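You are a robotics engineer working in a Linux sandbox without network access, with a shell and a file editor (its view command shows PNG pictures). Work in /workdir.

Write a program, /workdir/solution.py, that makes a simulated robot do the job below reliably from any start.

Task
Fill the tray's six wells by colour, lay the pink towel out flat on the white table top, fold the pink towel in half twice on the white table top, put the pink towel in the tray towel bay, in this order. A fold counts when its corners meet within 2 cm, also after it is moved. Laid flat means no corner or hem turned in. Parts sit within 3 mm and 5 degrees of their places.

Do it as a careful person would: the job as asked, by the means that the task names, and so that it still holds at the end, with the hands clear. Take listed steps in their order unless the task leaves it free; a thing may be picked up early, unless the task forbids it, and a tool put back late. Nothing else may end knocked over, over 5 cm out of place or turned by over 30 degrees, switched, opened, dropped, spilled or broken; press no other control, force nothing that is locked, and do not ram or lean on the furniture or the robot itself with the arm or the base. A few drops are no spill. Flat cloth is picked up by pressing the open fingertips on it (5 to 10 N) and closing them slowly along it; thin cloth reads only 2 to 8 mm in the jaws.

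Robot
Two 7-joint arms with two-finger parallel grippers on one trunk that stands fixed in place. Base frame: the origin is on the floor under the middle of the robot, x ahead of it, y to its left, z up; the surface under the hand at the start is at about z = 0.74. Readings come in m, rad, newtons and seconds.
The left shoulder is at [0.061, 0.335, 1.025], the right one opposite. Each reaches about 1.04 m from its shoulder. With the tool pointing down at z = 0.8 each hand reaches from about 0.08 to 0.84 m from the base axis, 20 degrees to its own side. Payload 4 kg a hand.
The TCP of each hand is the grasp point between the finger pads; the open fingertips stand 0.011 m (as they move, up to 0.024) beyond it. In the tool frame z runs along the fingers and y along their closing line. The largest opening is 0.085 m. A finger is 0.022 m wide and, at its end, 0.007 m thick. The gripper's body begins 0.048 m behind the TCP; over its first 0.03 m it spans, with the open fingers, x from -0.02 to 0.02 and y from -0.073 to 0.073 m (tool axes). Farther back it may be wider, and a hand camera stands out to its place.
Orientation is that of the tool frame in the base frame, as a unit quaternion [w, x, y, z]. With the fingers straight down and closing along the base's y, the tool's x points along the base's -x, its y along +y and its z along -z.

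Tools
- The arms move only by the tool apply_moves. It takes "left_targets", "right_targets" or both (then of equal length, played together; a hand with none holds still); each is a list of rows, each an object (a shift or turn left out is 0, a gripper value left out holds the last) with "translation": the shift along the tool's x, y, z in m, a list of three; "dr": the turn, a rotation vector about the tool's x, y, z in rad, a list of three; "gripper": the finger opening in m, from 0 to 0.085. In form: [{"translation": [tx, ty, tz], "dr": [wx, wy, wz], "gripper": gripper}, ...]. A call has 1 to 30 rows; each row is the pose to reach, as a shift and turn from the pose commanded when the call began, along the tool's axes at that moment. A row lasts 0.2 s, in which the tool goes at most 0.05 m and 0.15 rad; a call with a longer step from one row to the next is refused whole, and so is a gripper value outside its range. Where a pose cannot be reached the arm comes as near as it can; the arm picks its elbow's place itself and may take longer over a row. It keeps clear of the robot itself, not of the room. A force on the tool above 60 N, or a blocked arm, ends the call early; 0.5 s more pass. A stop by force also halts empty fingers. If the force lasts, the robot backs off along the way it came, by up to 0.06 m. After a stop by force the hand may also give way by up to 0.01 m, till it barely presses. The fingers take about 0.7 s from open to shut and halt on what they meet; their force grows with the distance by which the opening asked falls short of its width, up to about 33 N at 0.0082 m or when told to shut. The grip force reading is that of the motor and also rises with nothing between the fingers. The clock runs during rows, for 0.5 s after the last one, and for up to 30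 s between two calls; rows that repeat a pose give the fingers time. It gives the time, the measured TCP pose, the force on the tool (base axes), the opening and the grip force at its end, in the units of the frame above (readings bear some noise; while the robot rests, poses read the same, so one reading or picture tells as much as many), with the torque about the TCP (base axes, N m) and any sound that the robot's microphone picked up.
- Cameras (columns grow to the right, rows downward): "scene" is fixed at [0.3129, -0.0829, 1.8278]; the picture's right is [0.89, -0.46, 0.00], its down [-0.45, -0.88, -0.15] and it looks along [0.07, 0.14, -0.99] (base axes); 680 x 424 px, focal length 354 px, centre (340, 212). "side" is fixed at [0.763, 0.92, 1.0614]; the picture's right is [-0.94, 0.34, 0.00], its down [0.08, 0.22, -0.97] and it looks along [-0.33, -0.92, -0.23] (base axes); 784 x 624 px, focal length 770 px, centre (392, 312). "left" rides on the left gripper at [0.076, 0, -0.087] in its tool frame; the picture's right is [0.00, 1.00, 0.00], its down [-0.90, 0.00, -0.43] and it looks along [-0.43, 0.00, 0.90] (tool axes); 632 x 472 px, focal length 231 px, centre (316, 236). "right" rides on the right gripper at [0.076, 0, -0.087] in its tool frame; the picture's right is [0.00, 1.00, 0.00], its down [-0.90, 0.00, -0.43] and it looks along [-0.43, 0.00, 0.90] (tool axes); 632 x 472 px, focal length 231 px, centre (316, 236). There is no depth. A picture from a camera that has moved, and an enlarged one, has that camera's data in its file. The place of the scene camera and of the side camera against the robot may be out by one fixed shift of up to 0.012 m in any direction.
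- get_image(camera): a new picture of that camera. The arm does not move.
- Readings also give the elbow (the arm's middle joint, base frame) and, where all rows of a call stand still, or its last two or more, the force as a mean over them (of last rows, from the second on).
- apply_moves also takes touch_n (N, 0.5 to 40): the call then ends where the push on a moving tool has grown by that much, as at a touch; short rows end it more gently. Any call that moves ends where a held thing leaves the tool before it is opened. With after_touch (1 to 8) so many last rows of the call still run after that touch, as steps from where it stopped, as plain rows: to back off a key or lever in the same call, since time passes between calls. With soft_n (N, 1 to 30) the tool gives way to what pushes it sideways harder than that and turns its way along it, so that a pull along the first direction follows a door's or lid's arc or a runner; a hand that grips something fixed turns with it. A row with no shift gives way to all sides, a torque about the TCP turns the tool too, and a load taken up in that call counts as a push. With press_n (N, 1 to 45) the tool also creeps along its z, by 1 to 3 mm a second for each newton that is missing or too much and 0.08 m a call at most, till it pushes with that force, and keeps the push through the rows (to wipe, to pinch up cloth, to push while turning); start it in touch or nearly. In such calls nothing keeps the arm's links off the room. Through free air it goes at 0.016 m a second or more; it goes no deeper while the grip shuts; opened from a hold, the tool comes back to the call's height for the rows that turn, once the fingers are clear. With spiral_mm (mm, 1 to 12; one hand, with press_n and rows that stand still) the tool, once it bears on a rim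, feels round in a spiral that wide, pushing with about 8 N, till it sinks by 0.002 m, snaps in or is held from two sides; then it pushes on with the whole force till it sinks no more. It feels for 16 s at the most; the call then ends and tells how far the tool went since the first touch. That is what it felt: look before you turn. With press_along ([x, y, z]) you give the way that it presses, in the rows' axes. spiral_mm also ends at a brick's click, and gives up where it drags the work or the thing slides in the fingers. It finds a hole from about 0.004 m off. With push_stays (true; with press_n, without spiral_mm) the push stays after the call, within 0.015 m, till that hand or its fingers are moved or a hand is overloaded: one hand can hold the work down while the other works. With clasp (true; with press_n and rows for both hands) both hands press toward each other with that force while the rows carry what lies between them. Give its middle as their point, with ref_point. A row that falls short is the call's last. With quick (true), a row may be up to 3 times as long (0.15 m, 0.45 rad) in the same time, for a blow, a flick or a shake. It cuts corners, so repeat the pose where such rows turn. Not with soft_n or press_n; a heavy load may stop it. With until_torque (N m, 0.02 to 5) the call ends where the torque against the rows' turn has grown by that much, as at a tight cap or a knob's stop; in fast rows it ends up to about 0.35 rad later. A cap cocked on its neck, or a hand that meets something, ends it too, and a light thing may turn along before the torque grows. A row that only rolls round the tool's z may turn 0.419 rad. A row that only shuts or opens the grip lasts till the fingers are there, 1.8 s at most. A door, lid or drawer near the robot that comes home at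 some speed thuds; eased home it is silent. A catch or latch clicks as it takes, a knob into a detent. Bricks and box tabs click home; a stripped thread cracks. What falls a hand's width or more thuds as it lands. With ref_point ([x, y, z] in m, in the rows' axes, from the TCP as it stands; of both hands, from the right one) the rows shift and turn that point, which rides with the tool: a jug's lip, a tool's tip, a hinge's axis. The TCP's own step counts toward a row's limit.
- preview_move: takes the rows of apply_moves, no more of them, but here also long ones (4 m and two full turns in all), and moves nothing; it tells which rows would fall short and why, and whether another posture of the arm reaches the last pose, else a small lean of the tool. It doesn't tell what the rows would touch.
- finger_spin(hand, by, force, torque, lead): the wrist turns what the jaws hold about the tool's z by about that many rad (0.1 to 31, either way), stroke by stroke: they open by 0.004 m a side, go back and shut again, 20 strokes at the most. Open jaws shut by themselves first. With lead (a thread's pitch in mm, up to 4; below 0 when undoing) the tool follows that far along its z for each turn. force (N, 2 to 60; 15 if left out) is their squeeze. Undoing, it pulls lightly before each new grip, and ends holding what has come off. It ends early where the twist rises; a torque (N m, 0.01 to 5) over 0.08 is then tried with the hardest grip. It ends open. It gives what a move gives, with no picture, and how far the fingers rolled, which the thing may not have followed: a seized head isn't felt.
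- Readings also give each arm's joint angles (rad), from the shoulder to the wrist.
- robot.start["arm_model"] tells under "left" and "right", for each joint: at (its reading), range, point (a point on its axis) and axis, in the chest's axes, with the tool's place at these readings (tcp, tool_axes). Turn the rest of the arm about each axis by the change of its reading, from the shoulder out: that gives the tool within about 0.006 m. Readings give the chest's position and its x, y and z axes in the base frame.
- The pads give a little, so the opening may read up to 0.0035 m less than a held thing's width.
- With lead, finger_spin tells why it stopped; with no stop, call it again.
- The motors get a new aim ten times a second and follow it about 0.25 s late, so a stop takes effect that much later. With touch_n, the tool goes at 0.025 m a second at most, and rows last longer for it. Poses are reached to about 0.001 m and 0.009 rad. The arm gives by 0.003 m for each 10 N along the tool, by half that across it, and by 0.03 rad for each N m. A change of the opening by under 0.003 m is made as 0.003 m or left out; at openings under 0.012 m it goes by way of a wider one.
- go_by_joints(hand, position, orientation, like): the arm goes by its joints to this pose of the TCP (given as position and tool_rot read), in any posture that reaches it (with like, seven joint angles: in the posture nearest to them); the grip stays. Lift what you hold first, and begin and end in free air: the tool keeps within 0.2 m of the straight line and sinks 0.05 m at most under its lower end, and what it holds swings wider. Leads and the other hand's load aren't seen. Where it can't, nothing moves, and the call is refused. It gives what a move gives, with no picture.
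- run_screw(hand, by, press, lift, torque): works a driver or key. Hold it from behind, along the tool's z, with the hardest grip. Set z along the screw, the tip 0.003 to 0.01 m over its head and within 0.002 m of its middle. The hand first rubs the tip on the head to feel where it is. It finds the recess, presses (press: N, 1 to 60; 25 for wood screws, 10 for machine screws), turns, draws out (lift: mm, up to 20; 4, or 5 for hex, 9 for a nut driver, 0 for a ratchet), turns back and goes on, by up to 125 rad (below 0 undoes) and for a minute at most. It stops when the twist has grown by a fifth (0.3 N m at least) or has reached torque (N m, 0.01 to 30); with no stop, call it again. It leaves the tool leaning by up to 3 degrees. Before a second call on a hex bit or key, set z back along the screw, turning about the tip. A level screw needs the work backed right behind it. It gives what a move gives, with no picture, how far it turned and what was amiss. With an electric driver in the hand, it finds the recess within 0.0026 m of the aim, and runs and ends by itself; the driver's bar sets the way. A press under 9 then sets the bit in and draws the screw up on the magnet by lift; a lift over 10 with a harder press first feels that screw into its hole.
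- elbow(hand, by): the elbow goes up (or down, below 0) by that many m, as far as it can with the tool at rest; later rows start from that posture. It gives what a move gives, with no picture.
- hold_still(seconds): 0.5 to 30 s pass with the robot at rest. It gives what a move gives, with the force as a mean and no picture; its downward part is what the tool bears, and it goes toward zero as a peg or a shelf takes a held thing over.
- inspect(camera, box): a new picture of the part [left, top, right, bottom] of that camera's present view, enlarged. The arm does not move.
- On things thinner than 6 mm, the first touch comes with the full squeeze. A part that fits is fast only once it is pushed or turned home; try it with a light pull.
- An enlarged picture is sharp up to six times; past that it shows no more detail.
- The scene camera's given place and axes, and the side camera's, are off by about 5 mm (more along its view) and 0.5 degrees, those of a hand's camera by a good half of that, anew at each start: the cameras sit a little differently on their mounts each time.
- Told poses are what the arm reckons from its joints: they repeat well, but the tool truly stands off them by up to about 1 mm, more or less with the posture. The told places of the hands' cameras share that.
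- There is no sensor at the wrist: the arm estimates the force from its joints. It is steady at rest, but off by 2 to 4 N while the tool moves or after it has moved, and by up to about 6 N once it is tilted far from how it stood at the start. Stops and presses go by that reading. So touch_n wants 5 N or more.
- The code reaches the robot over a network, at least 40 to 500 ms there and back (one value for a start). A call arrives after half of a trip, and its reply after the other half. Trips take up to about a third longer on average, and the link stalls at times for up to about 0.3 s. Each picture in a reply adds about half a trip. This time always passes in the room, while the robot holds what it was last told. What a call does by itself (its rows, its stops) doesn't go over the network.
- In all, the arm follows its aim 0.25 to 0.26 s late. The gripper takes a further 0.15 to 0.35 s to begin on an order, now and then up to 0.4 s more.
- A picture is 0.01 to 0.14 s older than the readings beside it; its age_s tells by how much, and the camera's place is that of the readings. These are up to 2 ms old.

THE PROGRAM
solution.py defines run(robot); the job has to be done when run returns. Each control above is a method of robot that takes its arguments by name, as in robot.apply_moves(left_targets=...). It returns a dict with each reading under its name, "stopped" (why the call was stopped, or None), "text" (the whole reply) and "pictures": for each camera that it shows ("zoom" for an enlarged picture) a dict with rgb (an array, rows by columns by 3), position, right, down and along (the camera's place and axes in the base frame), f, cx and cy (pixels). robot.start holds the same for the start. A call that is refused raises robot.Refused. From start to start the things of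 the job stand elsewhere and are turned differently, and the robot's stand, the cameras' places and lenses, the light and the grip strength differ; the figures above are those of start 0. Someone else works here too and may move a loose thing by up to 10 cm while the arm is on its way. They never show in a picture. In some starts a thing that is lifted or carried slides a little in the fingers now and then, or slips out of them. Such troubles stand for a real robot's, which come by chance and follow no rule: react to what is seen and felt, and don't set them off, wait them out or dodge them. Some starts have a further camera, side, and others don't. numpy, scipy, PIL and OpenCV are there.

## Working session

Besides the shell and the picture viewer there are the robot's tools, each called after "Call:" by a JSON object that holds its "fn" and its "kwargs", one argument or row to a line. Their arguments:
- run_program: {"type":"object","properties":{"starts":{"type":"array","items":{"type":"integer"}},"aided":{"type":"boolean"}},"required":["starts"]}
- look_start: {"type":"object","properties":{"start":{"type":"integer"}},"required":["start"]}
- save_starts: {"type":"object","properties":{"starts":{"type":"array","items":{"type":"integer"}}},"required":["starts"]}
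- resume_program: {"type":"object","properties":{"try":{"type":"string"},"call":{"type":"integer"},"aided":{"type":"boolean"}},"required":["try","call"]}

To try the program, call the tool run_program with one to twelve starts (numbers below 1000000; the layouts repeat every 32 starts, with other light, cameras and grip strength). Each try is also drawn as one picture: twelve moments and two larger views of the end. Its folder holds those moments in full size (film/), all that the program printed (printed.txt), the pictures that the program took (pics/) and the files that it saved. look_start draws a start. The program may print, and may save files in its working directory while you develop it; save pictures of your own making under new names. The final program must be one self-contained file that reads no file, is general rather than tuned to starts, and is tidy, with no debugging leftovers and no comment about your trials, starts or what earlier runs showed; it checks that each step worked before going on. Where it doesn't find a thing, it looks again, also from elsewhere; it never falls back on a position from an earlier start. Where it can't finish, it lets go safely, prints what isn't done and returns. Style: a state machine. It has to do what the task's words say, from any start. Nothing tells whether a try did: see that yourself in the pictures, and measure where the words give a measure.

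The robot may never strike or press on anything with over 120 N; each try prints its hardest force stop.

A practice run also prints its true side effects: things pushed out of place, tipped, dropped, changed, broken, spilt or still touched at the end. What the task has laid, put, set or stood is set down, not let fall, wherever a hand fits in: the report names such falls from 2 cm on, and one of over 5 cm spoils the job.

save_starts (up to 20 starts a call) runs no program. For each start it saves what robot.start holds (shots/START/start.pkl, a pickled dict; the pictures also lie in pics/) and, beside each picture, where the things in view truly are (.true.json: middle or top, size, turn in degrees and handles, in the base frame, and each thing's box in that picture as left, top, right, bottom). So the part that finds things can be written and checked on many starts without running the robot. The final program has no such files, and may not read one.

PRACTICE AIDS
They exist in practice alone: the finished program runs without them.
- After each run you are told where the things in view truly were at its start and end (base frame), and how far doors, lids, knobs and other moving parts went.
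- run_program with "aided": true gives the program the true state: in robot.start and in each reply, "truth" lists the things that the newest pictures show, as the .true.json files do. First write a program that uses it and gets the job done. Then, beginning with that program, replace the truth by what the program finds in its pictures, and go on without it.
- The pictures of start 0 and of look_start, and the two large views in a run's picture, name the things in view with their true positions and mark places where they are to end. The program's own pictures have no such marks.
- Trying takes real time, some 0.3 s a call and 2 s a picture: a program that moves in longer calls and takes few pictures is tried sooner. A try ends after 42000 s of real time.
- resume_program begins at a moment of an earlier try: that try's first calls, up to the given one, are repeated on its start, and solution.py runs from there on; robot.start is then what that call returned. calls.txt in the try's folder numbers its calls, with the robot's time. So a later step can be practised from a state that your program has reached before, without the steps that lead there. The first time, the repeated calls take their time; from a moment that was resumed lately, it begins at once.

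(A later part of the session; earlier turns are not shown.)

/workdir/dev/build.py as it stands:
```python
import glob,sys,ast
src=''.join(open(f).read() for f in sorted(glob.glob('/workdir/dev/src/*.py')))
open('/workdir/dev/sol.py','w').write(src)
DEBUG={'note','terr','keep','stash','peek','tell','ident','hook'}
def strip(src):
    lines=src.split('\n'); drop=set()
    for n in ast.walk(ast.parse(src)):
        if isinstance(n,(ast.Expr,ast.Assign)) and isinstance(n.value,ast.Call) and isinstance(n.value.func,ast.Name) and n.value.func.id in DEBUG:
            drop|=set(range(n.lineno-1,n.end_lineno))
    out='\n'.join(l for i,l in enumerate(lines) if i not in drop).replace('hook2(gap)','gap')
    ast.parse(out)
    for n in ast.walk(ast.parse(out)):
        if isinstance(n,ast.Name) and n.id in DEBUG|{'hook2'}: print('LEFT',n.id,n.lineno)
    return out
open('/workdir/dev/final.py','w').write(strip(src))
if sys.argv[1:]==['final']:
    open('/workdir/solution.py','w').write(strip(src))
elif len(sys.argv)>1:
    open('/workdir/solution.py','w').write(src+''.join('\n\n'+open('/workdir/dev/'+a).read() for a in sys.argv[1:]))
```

```bash
cd /workdir; cd runs; for s in 128 138; do echo "=== $s"; awk '/== find room/{exit} {print}' 106_start$s/log.txt | grep -vE "KEEP|TELL" | grep -E "==|: |SOUND" | sed -E 's/a move was stopped: stopped in row//; s/; the commanded.*//' | cut -c1-110 | awk '{printf "%s | ", $0} END{print ""}' | sed -E 's/ +/ /g; s/== //g; s/\.[0-9]\]/]/g' | cut -c1-6000; done
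```

```text
=== 128
[ 0] prepare None | [ 16] locate tray None | [ 34] survey None | [ 44] found {'green': 'err [ 0. -1.4 0. ]', 'orange': 'err [-0.3 -1. 0. ]', 'black': 'err [-0.2 0. 0 | [ 44] choose None | [ 44] approach black | [ 51] grasp black | [ 61] carry black | STOP 27 stopped in row 8 (left hand): the held thing left the tool | carry: 8 (left hand): the held thing left the tool | [ 64] set down black | [ 67] search black | REACH 47 ["left hand out of reach, approached as far as the arm can: row 17 (row 17: the arm would meet the | REACH 50 ["left hand out of reach, approached as far as the arm can: row 13 (row 13: the arm would meet the | REACH 62 ["left hand out of reach, approached as far as the arm can: row 12 (row 12: the arm would meet the | REACH 65 ["left hand out of reach, approached as far as the arm can: row 12 (row 12: the arm would meet the | search: the black part is not in sight | [ 182] search black | REACH 102 ["left hand out of reach, approached as far as the arm can: row 17 (row 17: the arm would meet th | REACH 115 ["left hand out of reach, approached as far as the arm can: row 7 (row 7: the arm would meet the | REACH 118 ["left hand out of reach, approached as far as the arm can: row 13 (row 13: the arm would meet th | [ 296] pick up black | [ 309] set down black | SOUND 146 ['heard: thud'] | STOP 146 stopped in row 7 (left hand): the held thing left the tool | set down: 7 (left hand): the held thing left the tool | [ 313] set down black | [ 317] search black | REACH 166 ["left hand out of reach, approached as far as the arm can: row 17 (row 17: the arm would meet th | REACH 169 ["left hand out of reach, approached as far as the arm can: row 13 (row 13: the arm would meet th | REACH 181 ["left hand out of reach, approached as far as the arm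 can: row 13 (row 13: the arm would meet th | REACH 182 ["left hand out of reach, approached as far as the arm can: row 1 (row 1: the arm would meet the | REACH 184 ["left hand out of reach, approached as far as the arm can: row 12 (row 12: the arm would meet th | [ 423] pick up black | [ 436] set down black | [ 448] search black | [ 493] pick up black | [ 505] set down black | [ 518] search black | [ 567] choose black | [ 567] approach black | [ 574] grasp black | grasp: the black part is no longer where it was | [ 577] set down black | [ 581] search black | [ 625] choose black | [ 625] approach black | [ 631] grasp black | [ 642] carry black | [ 646] insert black | [ 653] release black | [ 656] choose black | [ 656] approach red | [ 660] grasp red | [ 670] carry red | [ 675] insert red | [ 681] release red | [ 684] choose red | [ 684] approach blue | [ 688] grasp blue | [ 700] carry blue | [ 703] insert blue | [ 709] release blue | [ 712] choose blue | [ 712] approach orange | [ 715] grasp orange | [ 727] carry orange | [ 730] insert orange | [ 737] release orange | [ 740] choose orange | [ 740] approach green | [ 743] grasp green | [ 754] carry green | [ 757] insert green | [ 764] release green | [ 767] choose green | [ 767] approach purple | [ 771] grasp purple | [ 787] carry purple | [ 791] insert purple | [ 797] release purple | [ 801] choose purple | [ 801] check wells purple | 
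=== 138
[ 0] prepare None | [ 16] locate tray None | [ 32] survey None | [ 41] found {'green': 'err [ 0.3 -1.8 0. ]', 'orange': 'err [ 0.1 -1.6 0. ]', 'black': 'err [-1. -0.8 0 | [ 41] choose None | [ 41] approach black | [ 48] grasp black | [ 57] carry black | STOP 27 stopped in row 16 (left hand): the held thing left the tool | carry: 16 (left hand): the held thing left the tool | [ 61] set down black | [ 64] search black | [ 108] pick up black | [ 119] set down black | STOP 62 stopped in row 3 (left hand): the held thing left the tool | set down: 3 (left hand): the held thing left the tool | [ 120] set down black | [ 123] search black | [ 166] pick up black | [ 177] set down black | [ 188] search black | [ 230] pick up black | [ 243] set down black | [ 255] search black | [ 301] choose black | [ 301] approach black | [ 306] grasp black | [ 315] carry black | [ 319] insert black | [ 325] release black | [ 328] choose black | [ 328] approach red | [ 332] grasp red | [ 341] carry red | [ 345] insert red | [ 351] release red | [ 353] choose red | [ 353] approach blue | [ 358] grasp blue | [ 368] carry blue | [ 372] insert blue | [ 378] release blue | [ 381] choose blue | [ 381] approach orange | [ 383] grasp orange | [ 392] carry orange | [ 396] insert orange | [ 402] release orange | [ 405] choose orange | [ 405] approach green | [ 408] grasp green | [ 418] carry green | [ 420] insert green | [ 426] release green | [ 429] choose green | [ 429] approach purple | [ 433] grasp purple | [ 442] carry purple | [ 447] insert purple | [ 453] carry purple | [ 454] insert purple | [ 460] carry purple | [ 462] insert purple | [ 467] carry purple | [ 468] insert purple | insert: the purple part does not go into its well | [ 474] set down purple | [ 484] search purple | [ 525] pick up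 purple | [ 540] set down purple | STOP 310 stopped in row 3 (left hand): the held thing left the tool | set down: 3 (left hand): the held thing left the tool | [ 542] set down purple | [ 545] search purple | [ 591] pick up purple | [ 607] set down purple | SOUND 346 ['heard: thud'] | STOP 346 stopped in row 4 (left hand): the held thing left the tool | set down: 4 (left hand): the held thing left the tool | [ 610] set down purple | [ 613] search purple | [ 659] pick up purple | [ 671] set down purple | [ 685] search purple | [ 731] pick up purple | [ 742] set down purple | [ 754] search purple | [ 799] pick up purple | [ 810] set down purple | [ 823] search purple | [ 869] pick up purple | [ 879] set down purple | [ 891] search purple | [ 936] pick up purple | [ 949] set down purple | [ 962] search purple | [1005] pick up purple | [1017] set down purple | [1030] search purple | [1075] pick up purple | [1088] set down purple | [1101] search purple | [1147] choose purple | [1147] approach purple | REACH 622 ['left hand out of reach, approached as far as the arm can: row 12 (row 12: joint 6, 7 at its end | REACH 623 ['left hand out of reach, approached as far as the arm can: row 2 (row 2: joint 6, 7 at its end ( | [1170] grasp purple | [1180] carry purple | [1185] insert purple | [1191] release purple | [1194] choose purple | [1194] check wells purple | 
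```

```bash
cd /workdir/dev; python3 build.py final; cd ..; sed -n '1,/^# -* the arms/p' solution.py; awk '/^# -* the /{n++} {print NR": "$0}' solution.py | grep "^[0-9]*: # ----"; wc solution.py; sed -n '/^class WellFiller/,/^# ---/p' solution.py
```

```text
"""Fill the tray's wells by colour, lay the towel flat, fold it twice and put it in the bay.

The job is a state machine (see Job). Every place that a hand goes to is
measured in pictures of the present start; only the shapes and colours of the
things and the robot's own build are known beforehand. Units: m, rad, N, s.
"""
import contextlib
import copy
import functools
import itertools
import math
from dataclasses import dataclass

import cv2
import numpy as np
from scipy.optimize import least_squares
from scipy.spatial.transform import Rotation

HANDS = ("left", "right")
SIDES = {"left": 1, "right": -1}
UP = np.array([0.0, 0.0, 1.0])
TABLE_Z = 0.74


class Setback(Exception):
    """A step did not work; the state machine decides how to go on."""


def unit(v):
    v = np.asarray(v, float)
    return v / np.maximum(np.linalg.norm(v, axis=-1, keepdims=True), 1e-12)


def norm(v):
    return np.linalg.norm(v, axis=-1)


def at_height(xy, z):
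    xy = np.asarray(xy, float)[..., :2]
    return np.concatenate([xy, np.broadcast_to(z, xy.shape[:-1])[..., None]], -1)


def heading(angle):
    return np.stack([np.cos(angle), np.sin(angle)], -1)


def angle_of(v):
    return math.atan2(v[1], v[0])


def left_of(v):
    """The level vector a quarter turn anticlockwise from v."""
    return np.stack([-v[..., 1], v[..., 0]], -1)


def nearest_turn(angle, to, period=2 * math.pi):
    """The angle, changed by whole periods to lie nearest to another."""
    return to + (angle - to + period / 2) % period - period / 2


def turn_about(rotvec):
    return Rotation.from_rotvec(rotvec).as_matrix()


def raising(direction):
    """The least turn that makes a direction point up."""
    return turn_about(unit(np.cross(direction, UP)) * math.acos(np.clip(direction[2], -1, 1)))


# ------------------------------------------------------------------ the arms
70: # ------------------------------------------------------------------ the arms
292: # ------------------------------------------------------------------ the cameras
551: # ------------------------------------------------------------------ the parts and the tray
871: # ------------------------------------------------------------------ finding a part that has fallen
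995: # ------------------------------------------------------------------ filling the wells
1398: # ------------------------------------------------------------------ bringing back a part that has fallen
1580: # ------------------------------------------------------------------ seeing the towel
1837: # ------------------------------------------------------------------ handling cloth
2025: # ------------------------------------------------------------------ laying the towel flat
2202: # ------------------------------------------------------------------ folding and stowing the towel
2572: # ------------------------------------------------------------------ the state machine
  2669  16288 139397 solution.py
class WellFiller:
    """The states that bring the parts to their wells."""

    def __init__(self, arms, eyes):
        self.arms, self.eyes = arms, eyes
        self.hand = "left"
        self.tray = None
        self.loose = {}             # the parts on the table, by colour
        self.seated = {}            # the turn of each part that is in its well
        self.clutter = np.zeros((0, 3))
        self.target = None          # the colour in work
        self.take_at = self.set_at = self.tilt = None
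        self.held = None            # the part in the hand, in the tool's frame
        self.insertions = 0         # tried since the part was taken
        self.leaning = None         # the roller, if it was seen to lean in its well

    # -- looking

    def in_well(self, colour):
        return Part(KINDS[colour], self.tray.seat(colour), self.seated.get(colour, np.eye(3)))

    def lookouts(self):
        """Views of the table from one place after another."""
        for x, y, lean in ((0.42, 0.22, 0.0), (0.66, 0.25, 0.3), (0.50, 0.45, 0.1), (0.52, 0.0, 0.2)):
            yaw = nearest_turn(math.pi, self.arms.middle_yaw(self.hand, (x, y)))
            pose = Pose((x, y, self.eyes.table_z + 0.33), yaw, (lean, 0.0))
            self.travel(self.arms.leant_into_reach(self.hand, pose))
            yield self.eyes.look(self.hand)

    def travel(self, pose, height=TRAVEL_HEIGHT):
        """Goes up, across and down to a pose."""
        arms, hand, level = self.arms, self.hand, self.eyes.table_z + height

        def path():
            ends = [arms.leant_into_reach(hand, p.but(z=level)) if p.xyz[2] < level else p for p in (arms.aim[hand], pose)]
            across = [arms.leant_into_reach(hand, ends[0].towards(ends[1], k / 6)) for k in range(1, 6)]
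            far = norm(pose.xyz - arms.aim[hand].xyz) > 0.1
            return {hand: [ends[0].but(), *(across if far else []), ends[1], pose]}
        arms.cross([hand], path)

    def places_near(self, middle, reach, step=0.004):
        feet = at_height(grid(middle[:2] - reach, middle[:2] + reach, step).reshape(-1, 2), self.eyes.table_z)
        return feet[~self.tray.covers(feet)]

    def locate_tray(self):
        """Finds the tray, and learns from its rings how the hand's camera sits."""
        views = []
        for view in self.lookouts():
            views.append(view)
            tray = find_tray(views, self.eyes.table_z)
            if tray:
                break
        else:
            raise Setback("the tray is not in sight")
        middle = tray.rings().mean(0)
        views = []
        for turn in (-1.6, 0.0, 1.6):
            pose = Pose(at_height(middle, self.eyes.table_z + TRAVEL_HEIGHT), self.arms.middle_yaw(self.hand, middle) + turn)
            self.travel(self.arms.leant_into_reach(self.hand, pose.but(by=-0.025 * pose.rot[:, 0])))
            views.append(self.eyes.close_up(self.eyes.look(self.hand), self.hand, tray.rings(), margin=25))
        mount, tray, misfit = calibrate(views, tray)
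        if misfit > 0.0003:
            raise Setback("the views of the rings do not agree")
        self.eyes.mount[self.hand], self.tray = mount, tray
        return "survey"

    def follow_tray(self, views):
        """Brings the tray's place up to date; says whether it was seen."""
        for view in views:
            for guess in (self.tray, find_tray([view], self.eyes.table_z, self.tray.wells)):
                if guess:
                    tray, share = guess.followed(view)
                    if share > 0.5:
                        self.tray = tray
                        return True
        return False

    def survey(self):
        """Finds the parts that are not yet in their wells."""
        views = []
        wanted = [colour for colour in KINDS if colour not in self.seated]
        for view in self.lookouts():
            views.append(view)
            if len(views) > 1:
                self.follow_tray(views)
                for seen in views:
                    self.hide_wells(seen)
                feet = self.places_near(np.array([0.6, 0.15]), np.array([0.38, 0.45]))
                found = {colour: find_standing(views, KINDS[colour], feet) for colour in wanted}
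                self.loose = {colour: part for colour, part in found.items() if part}
                if len(self.loose) == len(wanted):
                    break
        self.map_clutter(views)
        return "choose"

    def map_clutter(self, views):
        """Notes where the towel and the wooden things are, to keep the fingers off them."""
        places = grid((0.2, -0.3), (0.98, 0.6), 0.006).reshape(-1, 2)
        for part in self.loose.values():
            places = places[norm(places - part.foot[:2]) > part.kind.radius + 0.006]
        table_z = self.eyes.table_z
        self.clutter = np.vstack([at_height(places[plan_map(views, colour, places, table_z + seen_at) > 0.7], table_z + top)
                                  for colour, seen_at, top in (("wood", 0.024, 0.024), ("pink", 0.015, 0.04))])

    # -- planning

    def holds(self, colour):
        """The holds on a part where it stands and in its well."""
        loose = {c: part.surface() for c, part in self.loose.items() if c != colour}
        seats = {c: self.in_well(c).surface() for c in KINDS if c != colour}
        nothing = np.zeros((0, 3))
        part = self.loose[colour]
        return (Holds(self.arms, self.hand, part, APPROACH_GAP, loose,
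                      np.vstack([self.clutter, *(seats[c] for c in self.seated)]), not part.kind.has_head),
                Holds(self.arms, self.hand, self.in_well(colour), RELEASE_GAP, seats,
                      np.vstack([nothing, *loose.values()])))

    @staticmethod
    def best_transfer(holds, loose, seated):
        """The cost of the best way to move a part, the poses that take and set it, and their tilt."""
        ways = [(holds[0].best(loose, tilt), holds[1].best(seated, tilt), tilt) for tilt in TILTS]
        take, put, tilt = min(ways, key=lambda way: way[0][0] + way[1][0])
        return take[0] + put[0], take[1], put[1], tilt

    def choose(self):
        """Picks the part to go on with, from the order that leaves the fingers most room."""
        if len(self.seated) == len(KINDS):
            return "check wells"
        if not self.loose:
            self.target = next(colour for colour in KINDS if colour not in self.seated)
            return "search"
        holds = {colour: self.holds(colour) for colour in self.loose}

        @functools.cache
        def best_order(left):
            if not left:
                return 0.0, None
            seated = set(KINDS) - left - (set(KINDS) - set(self.loose) - set(self.seated))
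            return min((self.best_transfer(holds[c], left, seated)[0] + best_order(left - {c})[0]
                        + 0.01 * len(left) * KINDS[c].height, c) for c in left)
        self.target = best_order(frozenset(self.loose))[1]
        self.plan(holds[self.target])
        return "approach"

    def plan(self, holds):
        cost, self.take_at, self.set_at, self.tilt = self.best_transfer(holds, self.loose, self.seated)
        if cost >= 1e6:
            raise Setback(f"the {self.target} part is out of reach")

    # -- moving a part

    def sight_target(self, reach):
        """Finds the target anew, in an enlarged picture. Returns the whole view and how far it has moved."""
        before = self.loose[self.target]
        whole = self.eyes.look(self.hand)
        self.hide_wells(whole)
        part = find_standing([whole], before.kind, self.places_near(before.foot, reach, 0.003))
        if part is None:
            raise Setback(f"the {self.target} part is no longer where it was")
        view = self.eyes.close_up(whole, self.hand, np.vstack(part.pieces()))
        sight = at_height(unit((part.foot - view.place)[:2]), 0.0)
        part, share = part.best_fitted(view, shifts(LEVEL, 0.005) + turns([UP], 0.3 * part.kind.has_head),
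                                       np.outer([0, -0.007, 0.007], sight))
        if share < 0.3:
            raise Setback(f"the {self.target} part's outline is not clear")
        self.loose[self.target] = part
        return whole, norm(part.foot - before.foot)

    def approach(self):
        """Goes over the target and takes a closer look at it and at its neighbours."""
        kind = KINDS[self.target]
        height = max(TRAVEL_HEIGHT, kind.height + 0.07)
        over = self.take_at.but(z=self.eyes.table_z + height, grip=kind.grip_width + APPROACH_GAP)
        self.travel(self.arms.leant_into_reach(self.hand, over))
        whole, moved = self.sight_target(0.13)
        for colour, part in self.loose.items():
            if colour != self.target and norm(part.foot - self.loose[self.target].foot) < 0.16:
                self.loose[colour] = find_standing([whole], part.kind, self.places_near(part.foot, 0.12)) or part
        self.plan(self.holds(self.target))
        return "approach" if moved > 0.03 else "grasp"

    def grasp(self):
        """Comes down round the target, closes on it and notes how it sits in the hand."""
        arms, hand, kind = self.arms, self.hand, KINDS[self.target]
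        above = UP * (kind.height - kind.grip_at + PAD_DEPTH + 0.018)
        self.travel(self.take_at.but(by=above), max(TRAVEL_HEIGHT, kind.height + 0.07))
        if self.sight_target(0.03)[1] > 0.008:
            return "approach"
        part = self.loose[self.target]
        yaw = nearest_turn(angle_of(part.rot[:, 0]), self.take_at.yaw, math.pi) if kind.has_head else self.take_at.yaw
        pose = hold_pose(kind, part.foot, yaw, self.tilt)
        arms.go({hand: pose.but(by=above - UP * 0.008)})
        arms.go({hand: pose}, touch_n=7)
        self.close_on(kind.grip_width)
        pose = arms.pose(hand)
        self.held = Part(kind, (part.foot - pose.xyz) @ pose.rot * [1, 0, 1], pose.rot.T @ part.rot)
        self.insertions = 0
        del self.loose[self.target]
        return "carry"

    def close_on(self, width):
        """Closes the jaws on a part of a known width till the grip is firm."""
        for squeeze in SQUEEZES:
            self.arms.grip(self.hand, width - squeeze)
            if self.arms.reading[self.hand + "_grasp_force"] > FIRM_GRIP:
                break
        if not self.has_part() or self.arms.width(self.hand) > width + 0.004:
            raise Setback(f"the jaws missed the {self.target} part")

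    def has_part(self):
        return self.arms.width(self.hand) > self.arms.opening[self.hand] + 0.0012

    def carried(self, pose):
        return Part(self.held.kind, pose.xyz + pose.rot @ self.held.foot, pose.rot @ self.held.rot)

    def upright_at(self, foot):
        """The pose that holds the carried part upright with its foot at a place."""
        rot = raising(self.carried(self.set_at).rot[:, 2]) @ self.set_at.rot
        return Pose.of(foot - rot @ self.held.foot, rot, self.set_at.yaw)

    def headroom(self, start, end):
        """The height over the table at which a carried part's foot clears what is on its way."""
        way = np.linspace(start[:2], end[:2], 20)
        parts = [*self.loose.values(), *map(self.in_well, self.seated)]
        tops = [p.at(p.kind.height)[2] - self.eyes.table_z for p in parts if norm(way - p.foot[:2]).min() < 0.12]
        return max([0.065, *tops]) + 0.02

    def carry(self):
        """Takes the part to a place just beyond its well, from which the camera sees both apart."""
        part, well = self.carried(self.arms.pose(self.hand)), self.tray.well(self.target)
        beyond = well[:2] + (1.7 * part.kind.radius + 0.003) * heading(self.set_at.yaw)
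        pose = self.upright_at(at_height(beyond, self.eyes.table_z + self.headroom(part.foot, well)))
        self.travel(self.arms.leant_into_reach(self.hand, pose), pose.xyz[2] - self.eyes.table_z)
        if self.sight_well() > 0.015:
            seats = {c: self.in_well(c).surface() for c in self.seated}
            holds = Holds(self.arms, self.hand, self.in_well(self.target), RELEASE_GAP, seats, np.zeros((0, 3)))
            self.set_at = holds.best(self.seated, self.tilt)[1] or self.set_at
            return "carry"
        return "insert"

    def sight_well(self):
        """Measures the part in the hand and the tray in one picture. Returns how far the well has moved."""
        if not self.has_part():
            raise Setback(f"the {self.target} part has slipped out")
        pose, before = self.arms.pose(self.hand), self.tray.well(self.target)
        part = self.carried(pose)
        whole = self.eyes.look(self.hand)
        self.hide_parts(whole, part)
        if not self.follow_tray([whole]):
            raise Setback("the tray is no longer where it was")
        view = self.eyes.close_up(whole, self.hand, np.vstack([*part.pieces(), self.tray.ring(self.target, 0.012)]))
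        across, closing, pivot = at_height(heading(pose.yaw), 0.0), pose.rot[:, 1], part.rot[:, 2] * part.kind.grip_at
        freedoms = (shifts([across], 0.003) + shifts([closing], 0.0015) + shifts([UP], 0.0005)
                    + turns([closing], 0.06, pivot) + turns([across], 0.04 if part.kind.has_head else 0.005, pivot))
        swings = np.outer([0, -0.07, 0.07] if part.kind.has_head else [0], across)
        fitted, share = part.best_fitted(view, freedoms, np.outer([0, -0.007, 0.007], across), swings)
        if share > 0.25:
            part = fitted
            self.held = Part(part.kind, (part.foot - pose.xyz) @ pose.rot, pose.rot.T @ part.rot)
        self.hide_parts(view, part)
        tray, share = self.tray.fitted(view, 0.003)
        if share > 0.4:
            self.tray = tray
        return norm(self.tray.well(self.target) - before)

    def hide_parts(self, view, *more):
        for part in (*map(self.in_well, self.seated), *more):
            view.hide(part.pieces() + part.cap(), 2)

    def hide_wells(self, view):
        view.hide([self.tray.ring(colour, 0.003) for colour in KINDS])
        self.hide_parts(view)

    def insert(self):
        """Lowers the part into its well, feeling for the floor. A touch on the rim tells anew how
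        far the foot stands out of the jaws."""
        arms, hand = self.arms, self.hand
        well, seat = self.tray.well(self.target), self.tray.seat(self.target)
        over = self.upright_at(at_height(well, self.carried(arms.aim[hand]).foot[2]))
        arms.go({hand: [arms.leant_into_reach(hand, over), self.upright_at(well + UP * 0.022)]}, speed=0.15, rest=1)
        arms.move({hand: self.upright_at(seat - UP * 0.008)}, touch_n=7)
        if not self.has_part():
            raise Setback(f"the {self.target} part has slipped out")
        pose = arms.pose(hand)
        rise = self.carried(pose).foot[2] - well[2]
        if rise < -0.008:
            return "release"
        self.held.foot += pose.rot.T @ UP * (-0.0005 - rise)
        self.insertions += 1
        if self.insertions == 4:
            raise Setback(f"the {self.target} part does not go into its well")
        return "carry"

    def release(self):
        """Lets go of the part on the floor of its well and withdraws."""
        arms, hand, colour = self.arms, self.hand, self.target
        spin = angle_of(self.carried(arms.pose(hand)).rot[:, 0])
        arms.grip(hand, KINDS[colour].grip_width + RELEASE_GAP)
        self.held = None
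        self.seated[colour] = turn_about(UP * spin)
        arms.go({hand: arms.aim[hand].but(by=UP * 0.06)}, speed=0.15)
        return "choose"

    # -- checking

    def well_views(self):
        """Enlarged pictures of the row of wells from three sides."""
        views = []
        for turn in (-1.3, 0.0, 1.3):
            middle = self.tray.rings().mean(0)
            pose = Pose(at_height(middle, self.eyes.table_z + 0.22), self.arms.middle_yaw(self.hand, middle) + turn)
            self.travel(self.arms.leant_into_reach(self.hand, pose.but(by=0.04 * pose.rot[:, 0])))
            points = np.vstack([piece for colour in KINDS for piece in self.in_well(colour).pieces()])
            views.append(self.eyes.close_up(self.eyes.look(self.hand), self.hand, points))
        return views

    def sits(self, colour, views):
        """Whether the views show a part upright on the floor of its well. Notes it as seated or not."""
        kind, seat = KINDS[colour], self.tray.seat(colour)
        self.seated.pop(colour, None)
        views = [view.without([piece for other in map(self.in_well, self.seated) for piece in other.pieces() + other.cap()
                               if norm(other.foot - view.place) < norm(seat - view.place) + 0.005]) for view in views]
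        freedoms = shifts(LEVEL, 0.001) + shifts([UP], 0.003) + turns(LEVEL, 0.03) + turns([UP], 0.3 * kind.has_head)
        spins = np.arange(8) * math.pi / 8 if kind.has_head else [0.0]
        guesses = [Part(kind, foot, turn_about(UP * spin)) for foot in (seat, self.tray.well(colour)) for spin in spins]
        if kind.has_head:
            guesses += [guess.turned(lean, 0.008) for guess in guesses[:8] for lean in at_height(LEAN_IN_WELL * CIRCLE[::6], 0.0)]
        part, share = max((guess.fitted(views, freedoms, 0.004, above=self.tray.top[2] + 0.004) for guess in guesses),
                          key=lambda fit: fit[1])
        in_well = share > LEAST_FIT.get(colour, 0.3) and (np.abs(part.foot - seat) < [0.003, 0.003, 0.006]).all()
        self.leaning = part if in_well and kind.has_head and part.tilt >= UPRIGHT else None
        if in_well and part.tilt < UPRIGHT:
            self.seated[colour] = turn_about(UP * angle_of(part.rot[:, 0]))
        return colour in self.seated

    def sight_tray(self):
        """Brings the tray's place up to date from the first lookout that shows enough of its rings."""
        for view in self.lookouts():
            self.hide_parts(view)
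            if self.follow_tray([view]):
                return

    def check(self):
        """Sees that every part sits in its well."""
        self.sight_tray()
        views = self.well_views()
        for self.target in KINDS:
            if not self.sits(self.target, views):
                raise Setback(f"the {self.target} part does not sit in its well")


# ------------------------------------------------------------------ bringing back a part that has fallen
```

```bash
cd /workdir/runs; awk '/== approach purple/{p=1} /== find room/{exit} p{print}' 106_start138/log.txt | grep -v KEEP | cut -c1-190 | head -110; cd ..; sed -n '/^# -* bringing back/,/^# -* seeing the towel/p' solution.py
```

```text
[ 429.6] == approach purple
[ 433.6] sight purple [0.8566 0.3756 0.74  ] 0.8182 err [ 0.6 -1.4  0.5]
[ 433.6] == grasp purple
[ 436.4] sight purple [0.8567 0.3757 0.74  ] 0.8364 err [ 0.7 -1.3  0.5]
[ 442.7] grip -0.0005 17.4
[ 442.7] == carry purple
[ 447.6] held purple [ 7.4516 -6.4132  0.1443] share 0.2273 tilt 3.4907 err [-1.7 -2.3 11.5] TILT 16
[ 447.6] == insert purple
[ 453.1] rise 11.5207 err [-8.2 -0.6 12. ] TILT 14
[ 453.1] == carry purple
[ 454.9] held purple [1.2341 0.6769 0.0082] share 0.45 tilt 2.4142 err [-8.9  0.4 -0.4] TILT 15
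[ 454.9] == insert purple
[ 460.2] rise -0.5154 err [-8.3  0.1 -0. ] TILT 12
[ 460.2] == carry purple
[ 462.1] held purple [-0.6423  3.4654  0.2431] share 0.64 tilt 2.9891 err [-8.4 -0.8  0.9] TILT 12
[ 462.1] == insert purple
[ 467.2] rise 0.5437 err [-7.5 -0.4  0. ] TILT 10
[ 467.2] == carry purple
[ 468.9] held purple [-1.666   0.375   0.0226] share 0.6154 tilt 0.6918 err [-8.5 -0.6 -0.4] TILT 10
[ 468.9] == insert purple
[ 474.1] rise -0.849 err [-8.3 -1.1 -1.4] TILT 9
insert: the purple part does not go into its well
[ 474.1] == set down purple
[ 474.1] set [0.5304 0.0715 0.8546] -3.1318 [ 0.3909 -0.0504]
[ 481.9] set at [ 0.3447 -0.0065 -0.228 ] err [-7.5 -1.1 -0.7] TILT 9
[ 484.9] == search purple
[ 510.3] sits purple 0.0795 [ 0.1017 -0.1964 19.1841] 0.3146
[ 510.3] likely [0.4591 0.028  0.752 ] 0.4154
[ 525.7] anyhow 0.8116
[ 525.7] astray [0.5553 0.0619 0.7453] 87.3898 err [-0.4 -0.3 -0.1] TILT 88
[ 525.7] == pick up purple
[ 525.7] pick 1.1869 [0.4856 0.0352 0.7704] -5.917 [0.6772 0.2596] slant 45.8366
[ 540.5] grip 0.0001 16.7
[ 540.5] == set down purple
[ 540.5] set [0.5139 0.0842 0.8156] -3.8192 [ 0.6225 -0.5052]
   STOP 310 stopped in row 3 (left hand): the held thing left the tool; the commanded pose is now the measured one
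set down: a move was stopped: stopped in row 3 (left hand): the held thing left the tool; the commanded pose is now the measured one
[ 542.5] == set down purple
[ 545.5] == search purple
[ 575.8] sits purple 0.0853 [-0.8679 -0.0587 -0.045 ] 5.4679
[ 575.8] likely [0.471  0.0362 0.752 ] 0.4135
[ 591.2] anyhow 0.7942
[ 591.2] astray [0.5669 0.0676 0.7451] 87.1651 err [-0.6 -1.2 -0.1] TILT 88
[ 591.2] == pick up purple
[ 591.2] pick 1.3248 [0.5088 0.0482 0.767 ] -5.9605 [0.6841 0.2287] slant 45.8366
[ 607.6] grip 0.0001 17.1
[ 607.6] == set down purple
[ 607.6] set [0.517  0.0821 0.8014] -3.864 [ 0.5999 -0.5301]
   SOUND 346 ['heard: thud']
   STOP 346 stopped in row 4 (left hand): the held thing left the tool; the commanded pose is now the measured one
set down: a move was stopped: stopped in row 4 (left hand): the held thing left the tool; the commanded pose is now the measured one
[ 610.6] == set down purple
[ 613.6] == search purple
[ 644.0] sits purple 0.0811 [-0.4436 -0.7579  0.1672] 5.201
[ 644.0] likely [0.4871 0.1201 0.752 ] 0.4007
[ 659.0] anyhow 0.7964
[ 659.0] astray [0.5839 0.0814 0.7451] 87.2446 err [-0.5 -1.7 -0.2] TILT 88
[ 659.0] == pick up purple
[ 659.0] pick 1.2273 [0.5171 0.108  0.7674] -3.5212 [ 0.6712 -0.2678] slant 45.8366
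[ 671.4] grip 0.0001 17.7
[ 671.4] == set down purple
[ 671.4] set [0.5233 0.088  0.8121] -1.1664 [ 0.3163 -0.7378]
[ 682.0] set at [-0.6817 -0.7816 -0.0016] err [ 0.5  0.2 -0.4] TILT 2
[ 685.1] == search purple
[ 713.8] sits purple 0.0932 [-0.3705 -0.8393  0.3754] 5.3955
[ 713.8] likely [ 0.5873 -0.02    0.752 ] 0.4618
[ 731.0] anyhow 0.8455
[ 731.0] astray [0.536  0.0653 0.7462] 88.349 err [ 0.2 -0.4 -0.2] TILT 88
[ 731.0] == pick up purple
[ 731.0] pick 2.8604 [0.5692 0.0129 0.7688] -4.1463 [-0.1834  0.2886] slant 68.7549
[ 742.1] grip 0.0001 17.4
[ 742.1] == set down purple
[ 742.1] set [0.5326 0.071  0.7873] -5.9805 [0. 0.]
[ 751.1] set at [  0.1017  -0.1213 -14.5789] err [-0.4 -1.1  0.2] TILT 85
[ 754.2] == search purple
[ 783.9] sits purple 0.0839 [-0.3855 -0.6307 -0.0072] 5.6014
[ 783.9] likely [0.4908 0.0561 0.752 ] 0.3959
[ 799.3] anyhow 0.8094
[ 799.3] astray [0.5863 0.0864 0.7444] 86.821 err [ 0.4 -1.1 -0.5] TILT 88
[ 799.3] == pick up purple
[ 799.3] pick 1.2716 [0.5153 0.0646 0.7703] -2.8438 [0.6838 0.2098] slant 45.8366
[ 810.7] grip 0.0001 17.6
[ 810.7] == set down purple
[ 810.7] set [0.5195 0.0892 0.8154] -1.0122 [ 0.4278 -0.6749]
[ 820.2] set at [ 0.5034 -0.2967  0.1634] err [-0.7 -0.3 -0.3] TILT 3
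[ 823.1] == search purple
[ 852.9] sits purple 0.0888 [ 0.3909 -0.5534  0.2756] 6.0624
[ 852.9] likely [0.623 0.016 0.752] 0.4464
[ 869.3] anyhow 0.863
[ 869.3] astray [0.5396 0.0694 0.7454] 87.9099 err [-0.4 -1.  -0.5] TILT 88
[ 869.3] == pick up purple
[ 869.3] pick 2.9853 [0.5976 0.0307 0.7663] -3.7304 [ 0.0303 -0.0203] slant 90.0
[ 879.2] grip 0.0001 17.1
[ 879.2] == set down purple
[ 879.2] set [0.5281 0.0836 0.768 ] -1.372 [-0.  0.]
[ 888.6] set at [ 0.0514  0.2119 -1.1123] err [ 0.   0.2 -0. ] TILT 88
[ 891.7] == search purple
[ 921.4] sits purple 0.0775 [-0.7488 -0.5844  0.1952] 5.3454
[ 921.4] likely [0.5232 0.1158 0.752 ] 0.4153
[ 936.7] anyhow 0.8857
[ 936.7] astray [0.5416 0.0134 0.7458] 88.1034 err [-0.3 -1.1 -0.4] TILT 88
[ 936.7] == pick up purple
[ 936.7] pick 1.1876 [0.5292 0.0766 0.7696] -1.3771 [ 0.142  -0.7239] slant 45.8366
[ 949.5] grip 0.0001 17.6
[ 949.5] == set down purple
[ 949.5] set [0.511  0.0773 0.8047] -3.4757 [ 0.7529 -0.2614]
[ 959.4] set at [ 1.0002  0.0451 -0.4637] err [ 0.1 -0.  -1. ] TILT 2
[ 962.4] == search purple
[ 989.9] sits purple 0.0896 [-0.2747 -0.7805 -0.0237] 5.4332
[ 989.9] likely [0.6267 0.0122 0.752 ] 0.45
# ------------------------------------------------------------------ bringing back a part that has fallen

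SLANTS = (0.0, 0.3, 0.6, 0.8, 1.2, math.pi / 2, 1.95)   # of the fingers against a part's axis
STANDING_SLANT = 0.9                                    # up to which the hand can stand the part up
DEPTHS = (PAD_DEPTH, 0.006, 0.002, -0.002, -0.006)
RESCUE_HEIGHT = 0.19


def odd_holds(part):
    """Ways to hold a part however it lies, by its round body or by its two ends: how poor the
    hold is, the width between the pads, and the tool's place and axes."""
    kind, axis = part.kind, part.rot[:, 2]
    level = unit(np.cross(axis, UP)) if part.tilt > 0.02 else part.rot[:, 1]

    def holds(poor, width, middle, closing, fingers, depth):
        for y in (closing, -closing):
            if fingers[2] < -0.55 and abs(y[2]) < 0.45:
                yield (poor + 2 * abs(y[2]) + 1 + fingers[2], width, middle - fingers * (tip_length(width) - depth),
                       np.array([np.cross(y, fingers), y, fingers]).T)
    for spin in np.arange(24) * math.pi / 12:
        across = turn_about(axis * spin) @ level
        for slant, share in itertools.product(SLANTS, (0.5, 0.62, 0.8)):
            for depth in DEPTHS if slant > 0.5 else DEPTHS[:1]:
                past_axis = depth * math.sin(slant) + 0.011 * abs(math.cos(slant))
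                poor = (100 * max(0.0, 0.010 - past_axis) + 3 * (past_axis < 0.002) + 2 * (slant > STANDING_SLANT)
                        + abs(share - 0.62))
                yield from holds(poor, 2 * kind.radius, part.at(share * kind.profile[-1][1]), across,
                                 turn_about(across * slant) @ -axis, depth)
        if kind.height + APPROACH_GAP < FULL_OPEN:
            for aside in (-0.006, 0.0, 0.006):
                yield from holds(3.5 + 50 * abs(aside), kind.height, part.at(kind.height / 2) + aside * level, axis, across, 0.005)


class Rescuer:
    """The states that find a part which is not where it should be, and stand it on the table again."""

    def __init__(self, wells):
        self.wells, self.arms, self.eyes, self.hand = wells, wells.arms, wells.eyes, wells.hand
        self.part = None
        self.straightenings = 0
        self.chance = np.random.default_rng(0)

    def search(self):
        """Looks for the target in its well, then all over the table and the tray."""
        wells, colour = self.wells, self.wells.target
        wells.loose.pop(colour, None)
        views = list(wells.lookouts())
        wells.follow_tray(views)
        wells.map_clutter(views)
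        if wells.sits(colour, wells.well_views()):
            return "choose"
        self.straightenings += 1
        if wells.leaning and self.straightenings % 3:
            return "straighten"
        part = self.part = self.find(KINDS[colour], views)
        if part.tilt > 0.1 or wells.tray.covers(part.foot):
            return "pick up"
        wells.loose[colour] = Part(part.kind, at_height(part.foot, self.eyes.table_z), raising(part.rot[:, 2]) @ part.rot)
        return "choose"

    def straighten(self):
        """Narrows the jaws round the leaning roller's head, across and along it, till it stands."""
        arms, hand, roller = self.arms, self.hand, self.wells.leaning
        seat = self.wells.tray.seat(roller.kind.colour)
        for turn, width in ((0.0, 2 * HEAD_RADIUS), (math.pi / 2, 2 * HEAD_HALF)):
            yaw = nearest_turn(angle_of(roller.rot[:, 0]) + turn, arms.middle_yaw(hand, seat), math.pi)
            pose = Pose(seat + UP * (HEAD_AT - 0.009 + tip_length(width)), yaw)
            over = pose.but(by=UP * 0.04, grip=width + 0.032)
            self.wells.travel(over)
            arms.go({hand: pose}, touch_n=7)
            arms.go({hand: [pose.but(grip=width + gap) for gap in (0.02, 0.012, 0.007, 0.003)]}, rest=2)
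            arms.grip(hand, over.grip)
            arms.go({hand: over})
        return "search"

    def find(self, kind, views):
        """Takes a close look from three sides at each place that shows a part's colour."""
        eyes, tray = self.eyes, self.wells.tray
        ring = tray.ring(kind.colour, 0.002)
        places = grid(tray.top[:2] - [0.12, 0.68], tray.top[:2] + [0.55, 0.17], 0.004)
        for place in likely_places([screened(view, ring) for view in views], kind, places, eyes.table_z):
            close = []
            for pose in eyes.facing(place[:2], 0.29, 0.4 * heading(np.radians([0, 120, 240]))):
                with contextlib.suppress(Setback):
                    self.wells.travel(pose)
                box = place + 0.07 * np.vstack([np.eye(3), -np.eye(3)])
                close.append(screened(eyes.close_up(eyes.look(self.hand), self.hand, box, margin=0), ring))
            part = find_anyhow(close, kind, place, tray)
            if part:
                return part
        raise Setback(f"the {kind.colour} part is not in sight")

    def posed(self, xyz, rot):
        """The pose at a place if the arm gets there and above it, else None."""
        pose = Pose.of(xyz, rot, self.arms.middle_yaw(self.hand, xyz - WRIST_TO_TCP * rot[:, 2]))
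        inward = pose.lean @ unit((self.arms.shoulder[self.hand] - xyz)[:2])
        reached = all(self.arms.reaches(self.hand, pose.but(by=UP * up)) for up in (0.0, 0.08))
        return pose if reached and inward < 0.5 else None

    def risk_at(self, middle):
        """A function that tells what a pose near a place risks with the ground and with the other things."""
        wells = self.wells
        ground = wells.tray.ground(np.vstack([grid(middle[:2] - half, middle[:2] + half, step).reshape(-1, 2)
                                              for half, step in ((0.055, 0.003), (0.16, 0.012))]))
        parts = [part.surface() for part in (*wells.loose.values(), *map(wells.in_well, wells.seated))]
        parts, clutter = (points[norm((points - middle)[:, :2]) < 0.2] for points in (
            np.vstack([np.zeros((0, 3)), *parts]), wells.clutter[~wells.tray.covers(wells.clutter, 0.01)]))

        def risked(pose, opening):
            over, off_parts, off_clutter = (pose.clearance(opening, points).min(initial=1.0) for points in (ground, parts, clutter))
            return 20 * (over < 0.0005) + 0.03 * risk(over) + 0.5 * risk(off_parts) + 0.05 * risk(off_clutter)
        return risked

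    def pick_up(self):
        """Comes down round the part at a slant from which it can be stood up, or else from straight above.
        Where other parts are in the way, these go first."""
        wells, arms, hand, part = self.wells, self.arms, self.hand, self.part
        risked, own = self.risk_at(part.at(part.kind.height / 2)), np.vstack(part.pieces() + part.cap())
        least, best, width = 12.0, None, None
        for cost, between, xyz, rot in sorted(odd_holds(part), key=lambda hold: hold[0]):
            pose = self.posed(xyz, rot) if cost < least else None
            if pose:
                opening = between + APPROACH_GAP
                cost += risked(pose, opening) + 0.3 * risk(pose.clearance(opening, own).min()) + 0.5 * self.chance.random()
                if cost < least:
                    least, best, width = cost, pose, between
        if least > 6 and wells.loose:
            return "choose"
        if best is None:
            raise Setback(f"the fingers find no room round the {part.kind.colour} part")
        wells.travel(best.but(by=UP * 0.06, grip=width + APPROACH_GAP), RESCUE_HEIGHT)
        arms.move({hand: best}, touch_n=7)
        pose = arms.pose(hand)
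        if norm(pose.xyz - best.xyz) > 0.004:
            raise Setback(f"the fingers do not get down round the {part.kind.colour} part")
        wells.close_on(width)
        wells.held = Part(part.kind, (part.foot - pose.xyz) @ pose.rot, pose.rot.T @ part.rot)
        return "set down"

    def free_place(self):
        """A place on the table within easy reach that is far from all things."""
        wells = self.wells
        places = grid((wells.tray.top[0], -0.04), (0.7, wells.tray.top[1] + 0.13), 0.01).reshape(-1, 2)
        places = places[~wells.tray.covers(places, 0.06)]
        things = np.vstack([wells.clutter[::5], *(part.surface()[::7] for part in wells.loose.values())])[:, :2]
        room = np.minimum(norm(places[:, None] - things).min(1, initial=1.0), 0.13)
        return places[(room - 0.3 * np.abs(norm(places - self.arms.shoulder[self.hand][:2]) - 0.54)).argmax()]

    def setting_pose(self):
        """The pose that has the held part on the table: upright if the hold allows, else with its top to the robot."""
        wells, now = self.wells, self.arms.aim[self.hand]
        kind, axis = wells.held.kind, wells.carried(now).rot[:, 2]
        stands = -axis @ now.rot[:, 2] > math.cos(STANDING_SLANT)
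        level = raising(axis if stands else -now.rot[:, 2]) @ now.rot
        place = at_height(self.free_place(), self.eyes.table_z)
        risked, options = self.risk_at(place), []
        for spin in np.arange(24) * math.pi / 12:
            rot = turn_about(UP * spin) @ level
            part = wells.carried(Pose.of(np.zeros(3), rot, 0.0))
            pose = self.posed(place - at_height(part.at(kind.height / 2), np.vstack(part.pieces())[:, 2].min()), rot)
            if pose:
                to_robot = (part.rot[:2, 2] - rot[:2, 2]) @ unit((self.arms.shoulder[self.hand] - place)[:2])
                options.append((risked(pose, FULL_OPEN / 2 + kind.radius) - to_robot + 0.1 * abs(pose.yaw - now.yaw), pose))
        if not options:
            raise Setback(f"there is no place to set the {kind.colour} part down")
        return min(options, key=lambda option: option[0])[1]

    def set_down(self):
        """Puts the part that is still in the hand on the table, and withdraws the open hand."""
        wells, arms, hand = self.wells, self.arms, self.hand
        if wells.held and wells.has_part():
            pose = self.setting_pose()
            arms.go({hand: arms.aim[hand].but(by=UP * 0.04)}, speed=0.1)
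            wells.travel(pose.but(by=UP * 0.03), RESCUE_HEIGHT)
            if wells.has_part():
                arms.move({hand: pose.but(by=-UP * 0.015)}, touch_n=6)
        wells.held = None
        arms.grip(hand, min(FULL_OPEN, max(arms.opening[hand], arms.width(hand) + APPROACH_GAP)))
        arms.move({hand: arms.aim[hand].but(by=-0.05 * arms.aim[hand].rot[:, 2])}, speed=0.1)
        return "search"


# ------------------------------------------------------------------ seeing the towel
```

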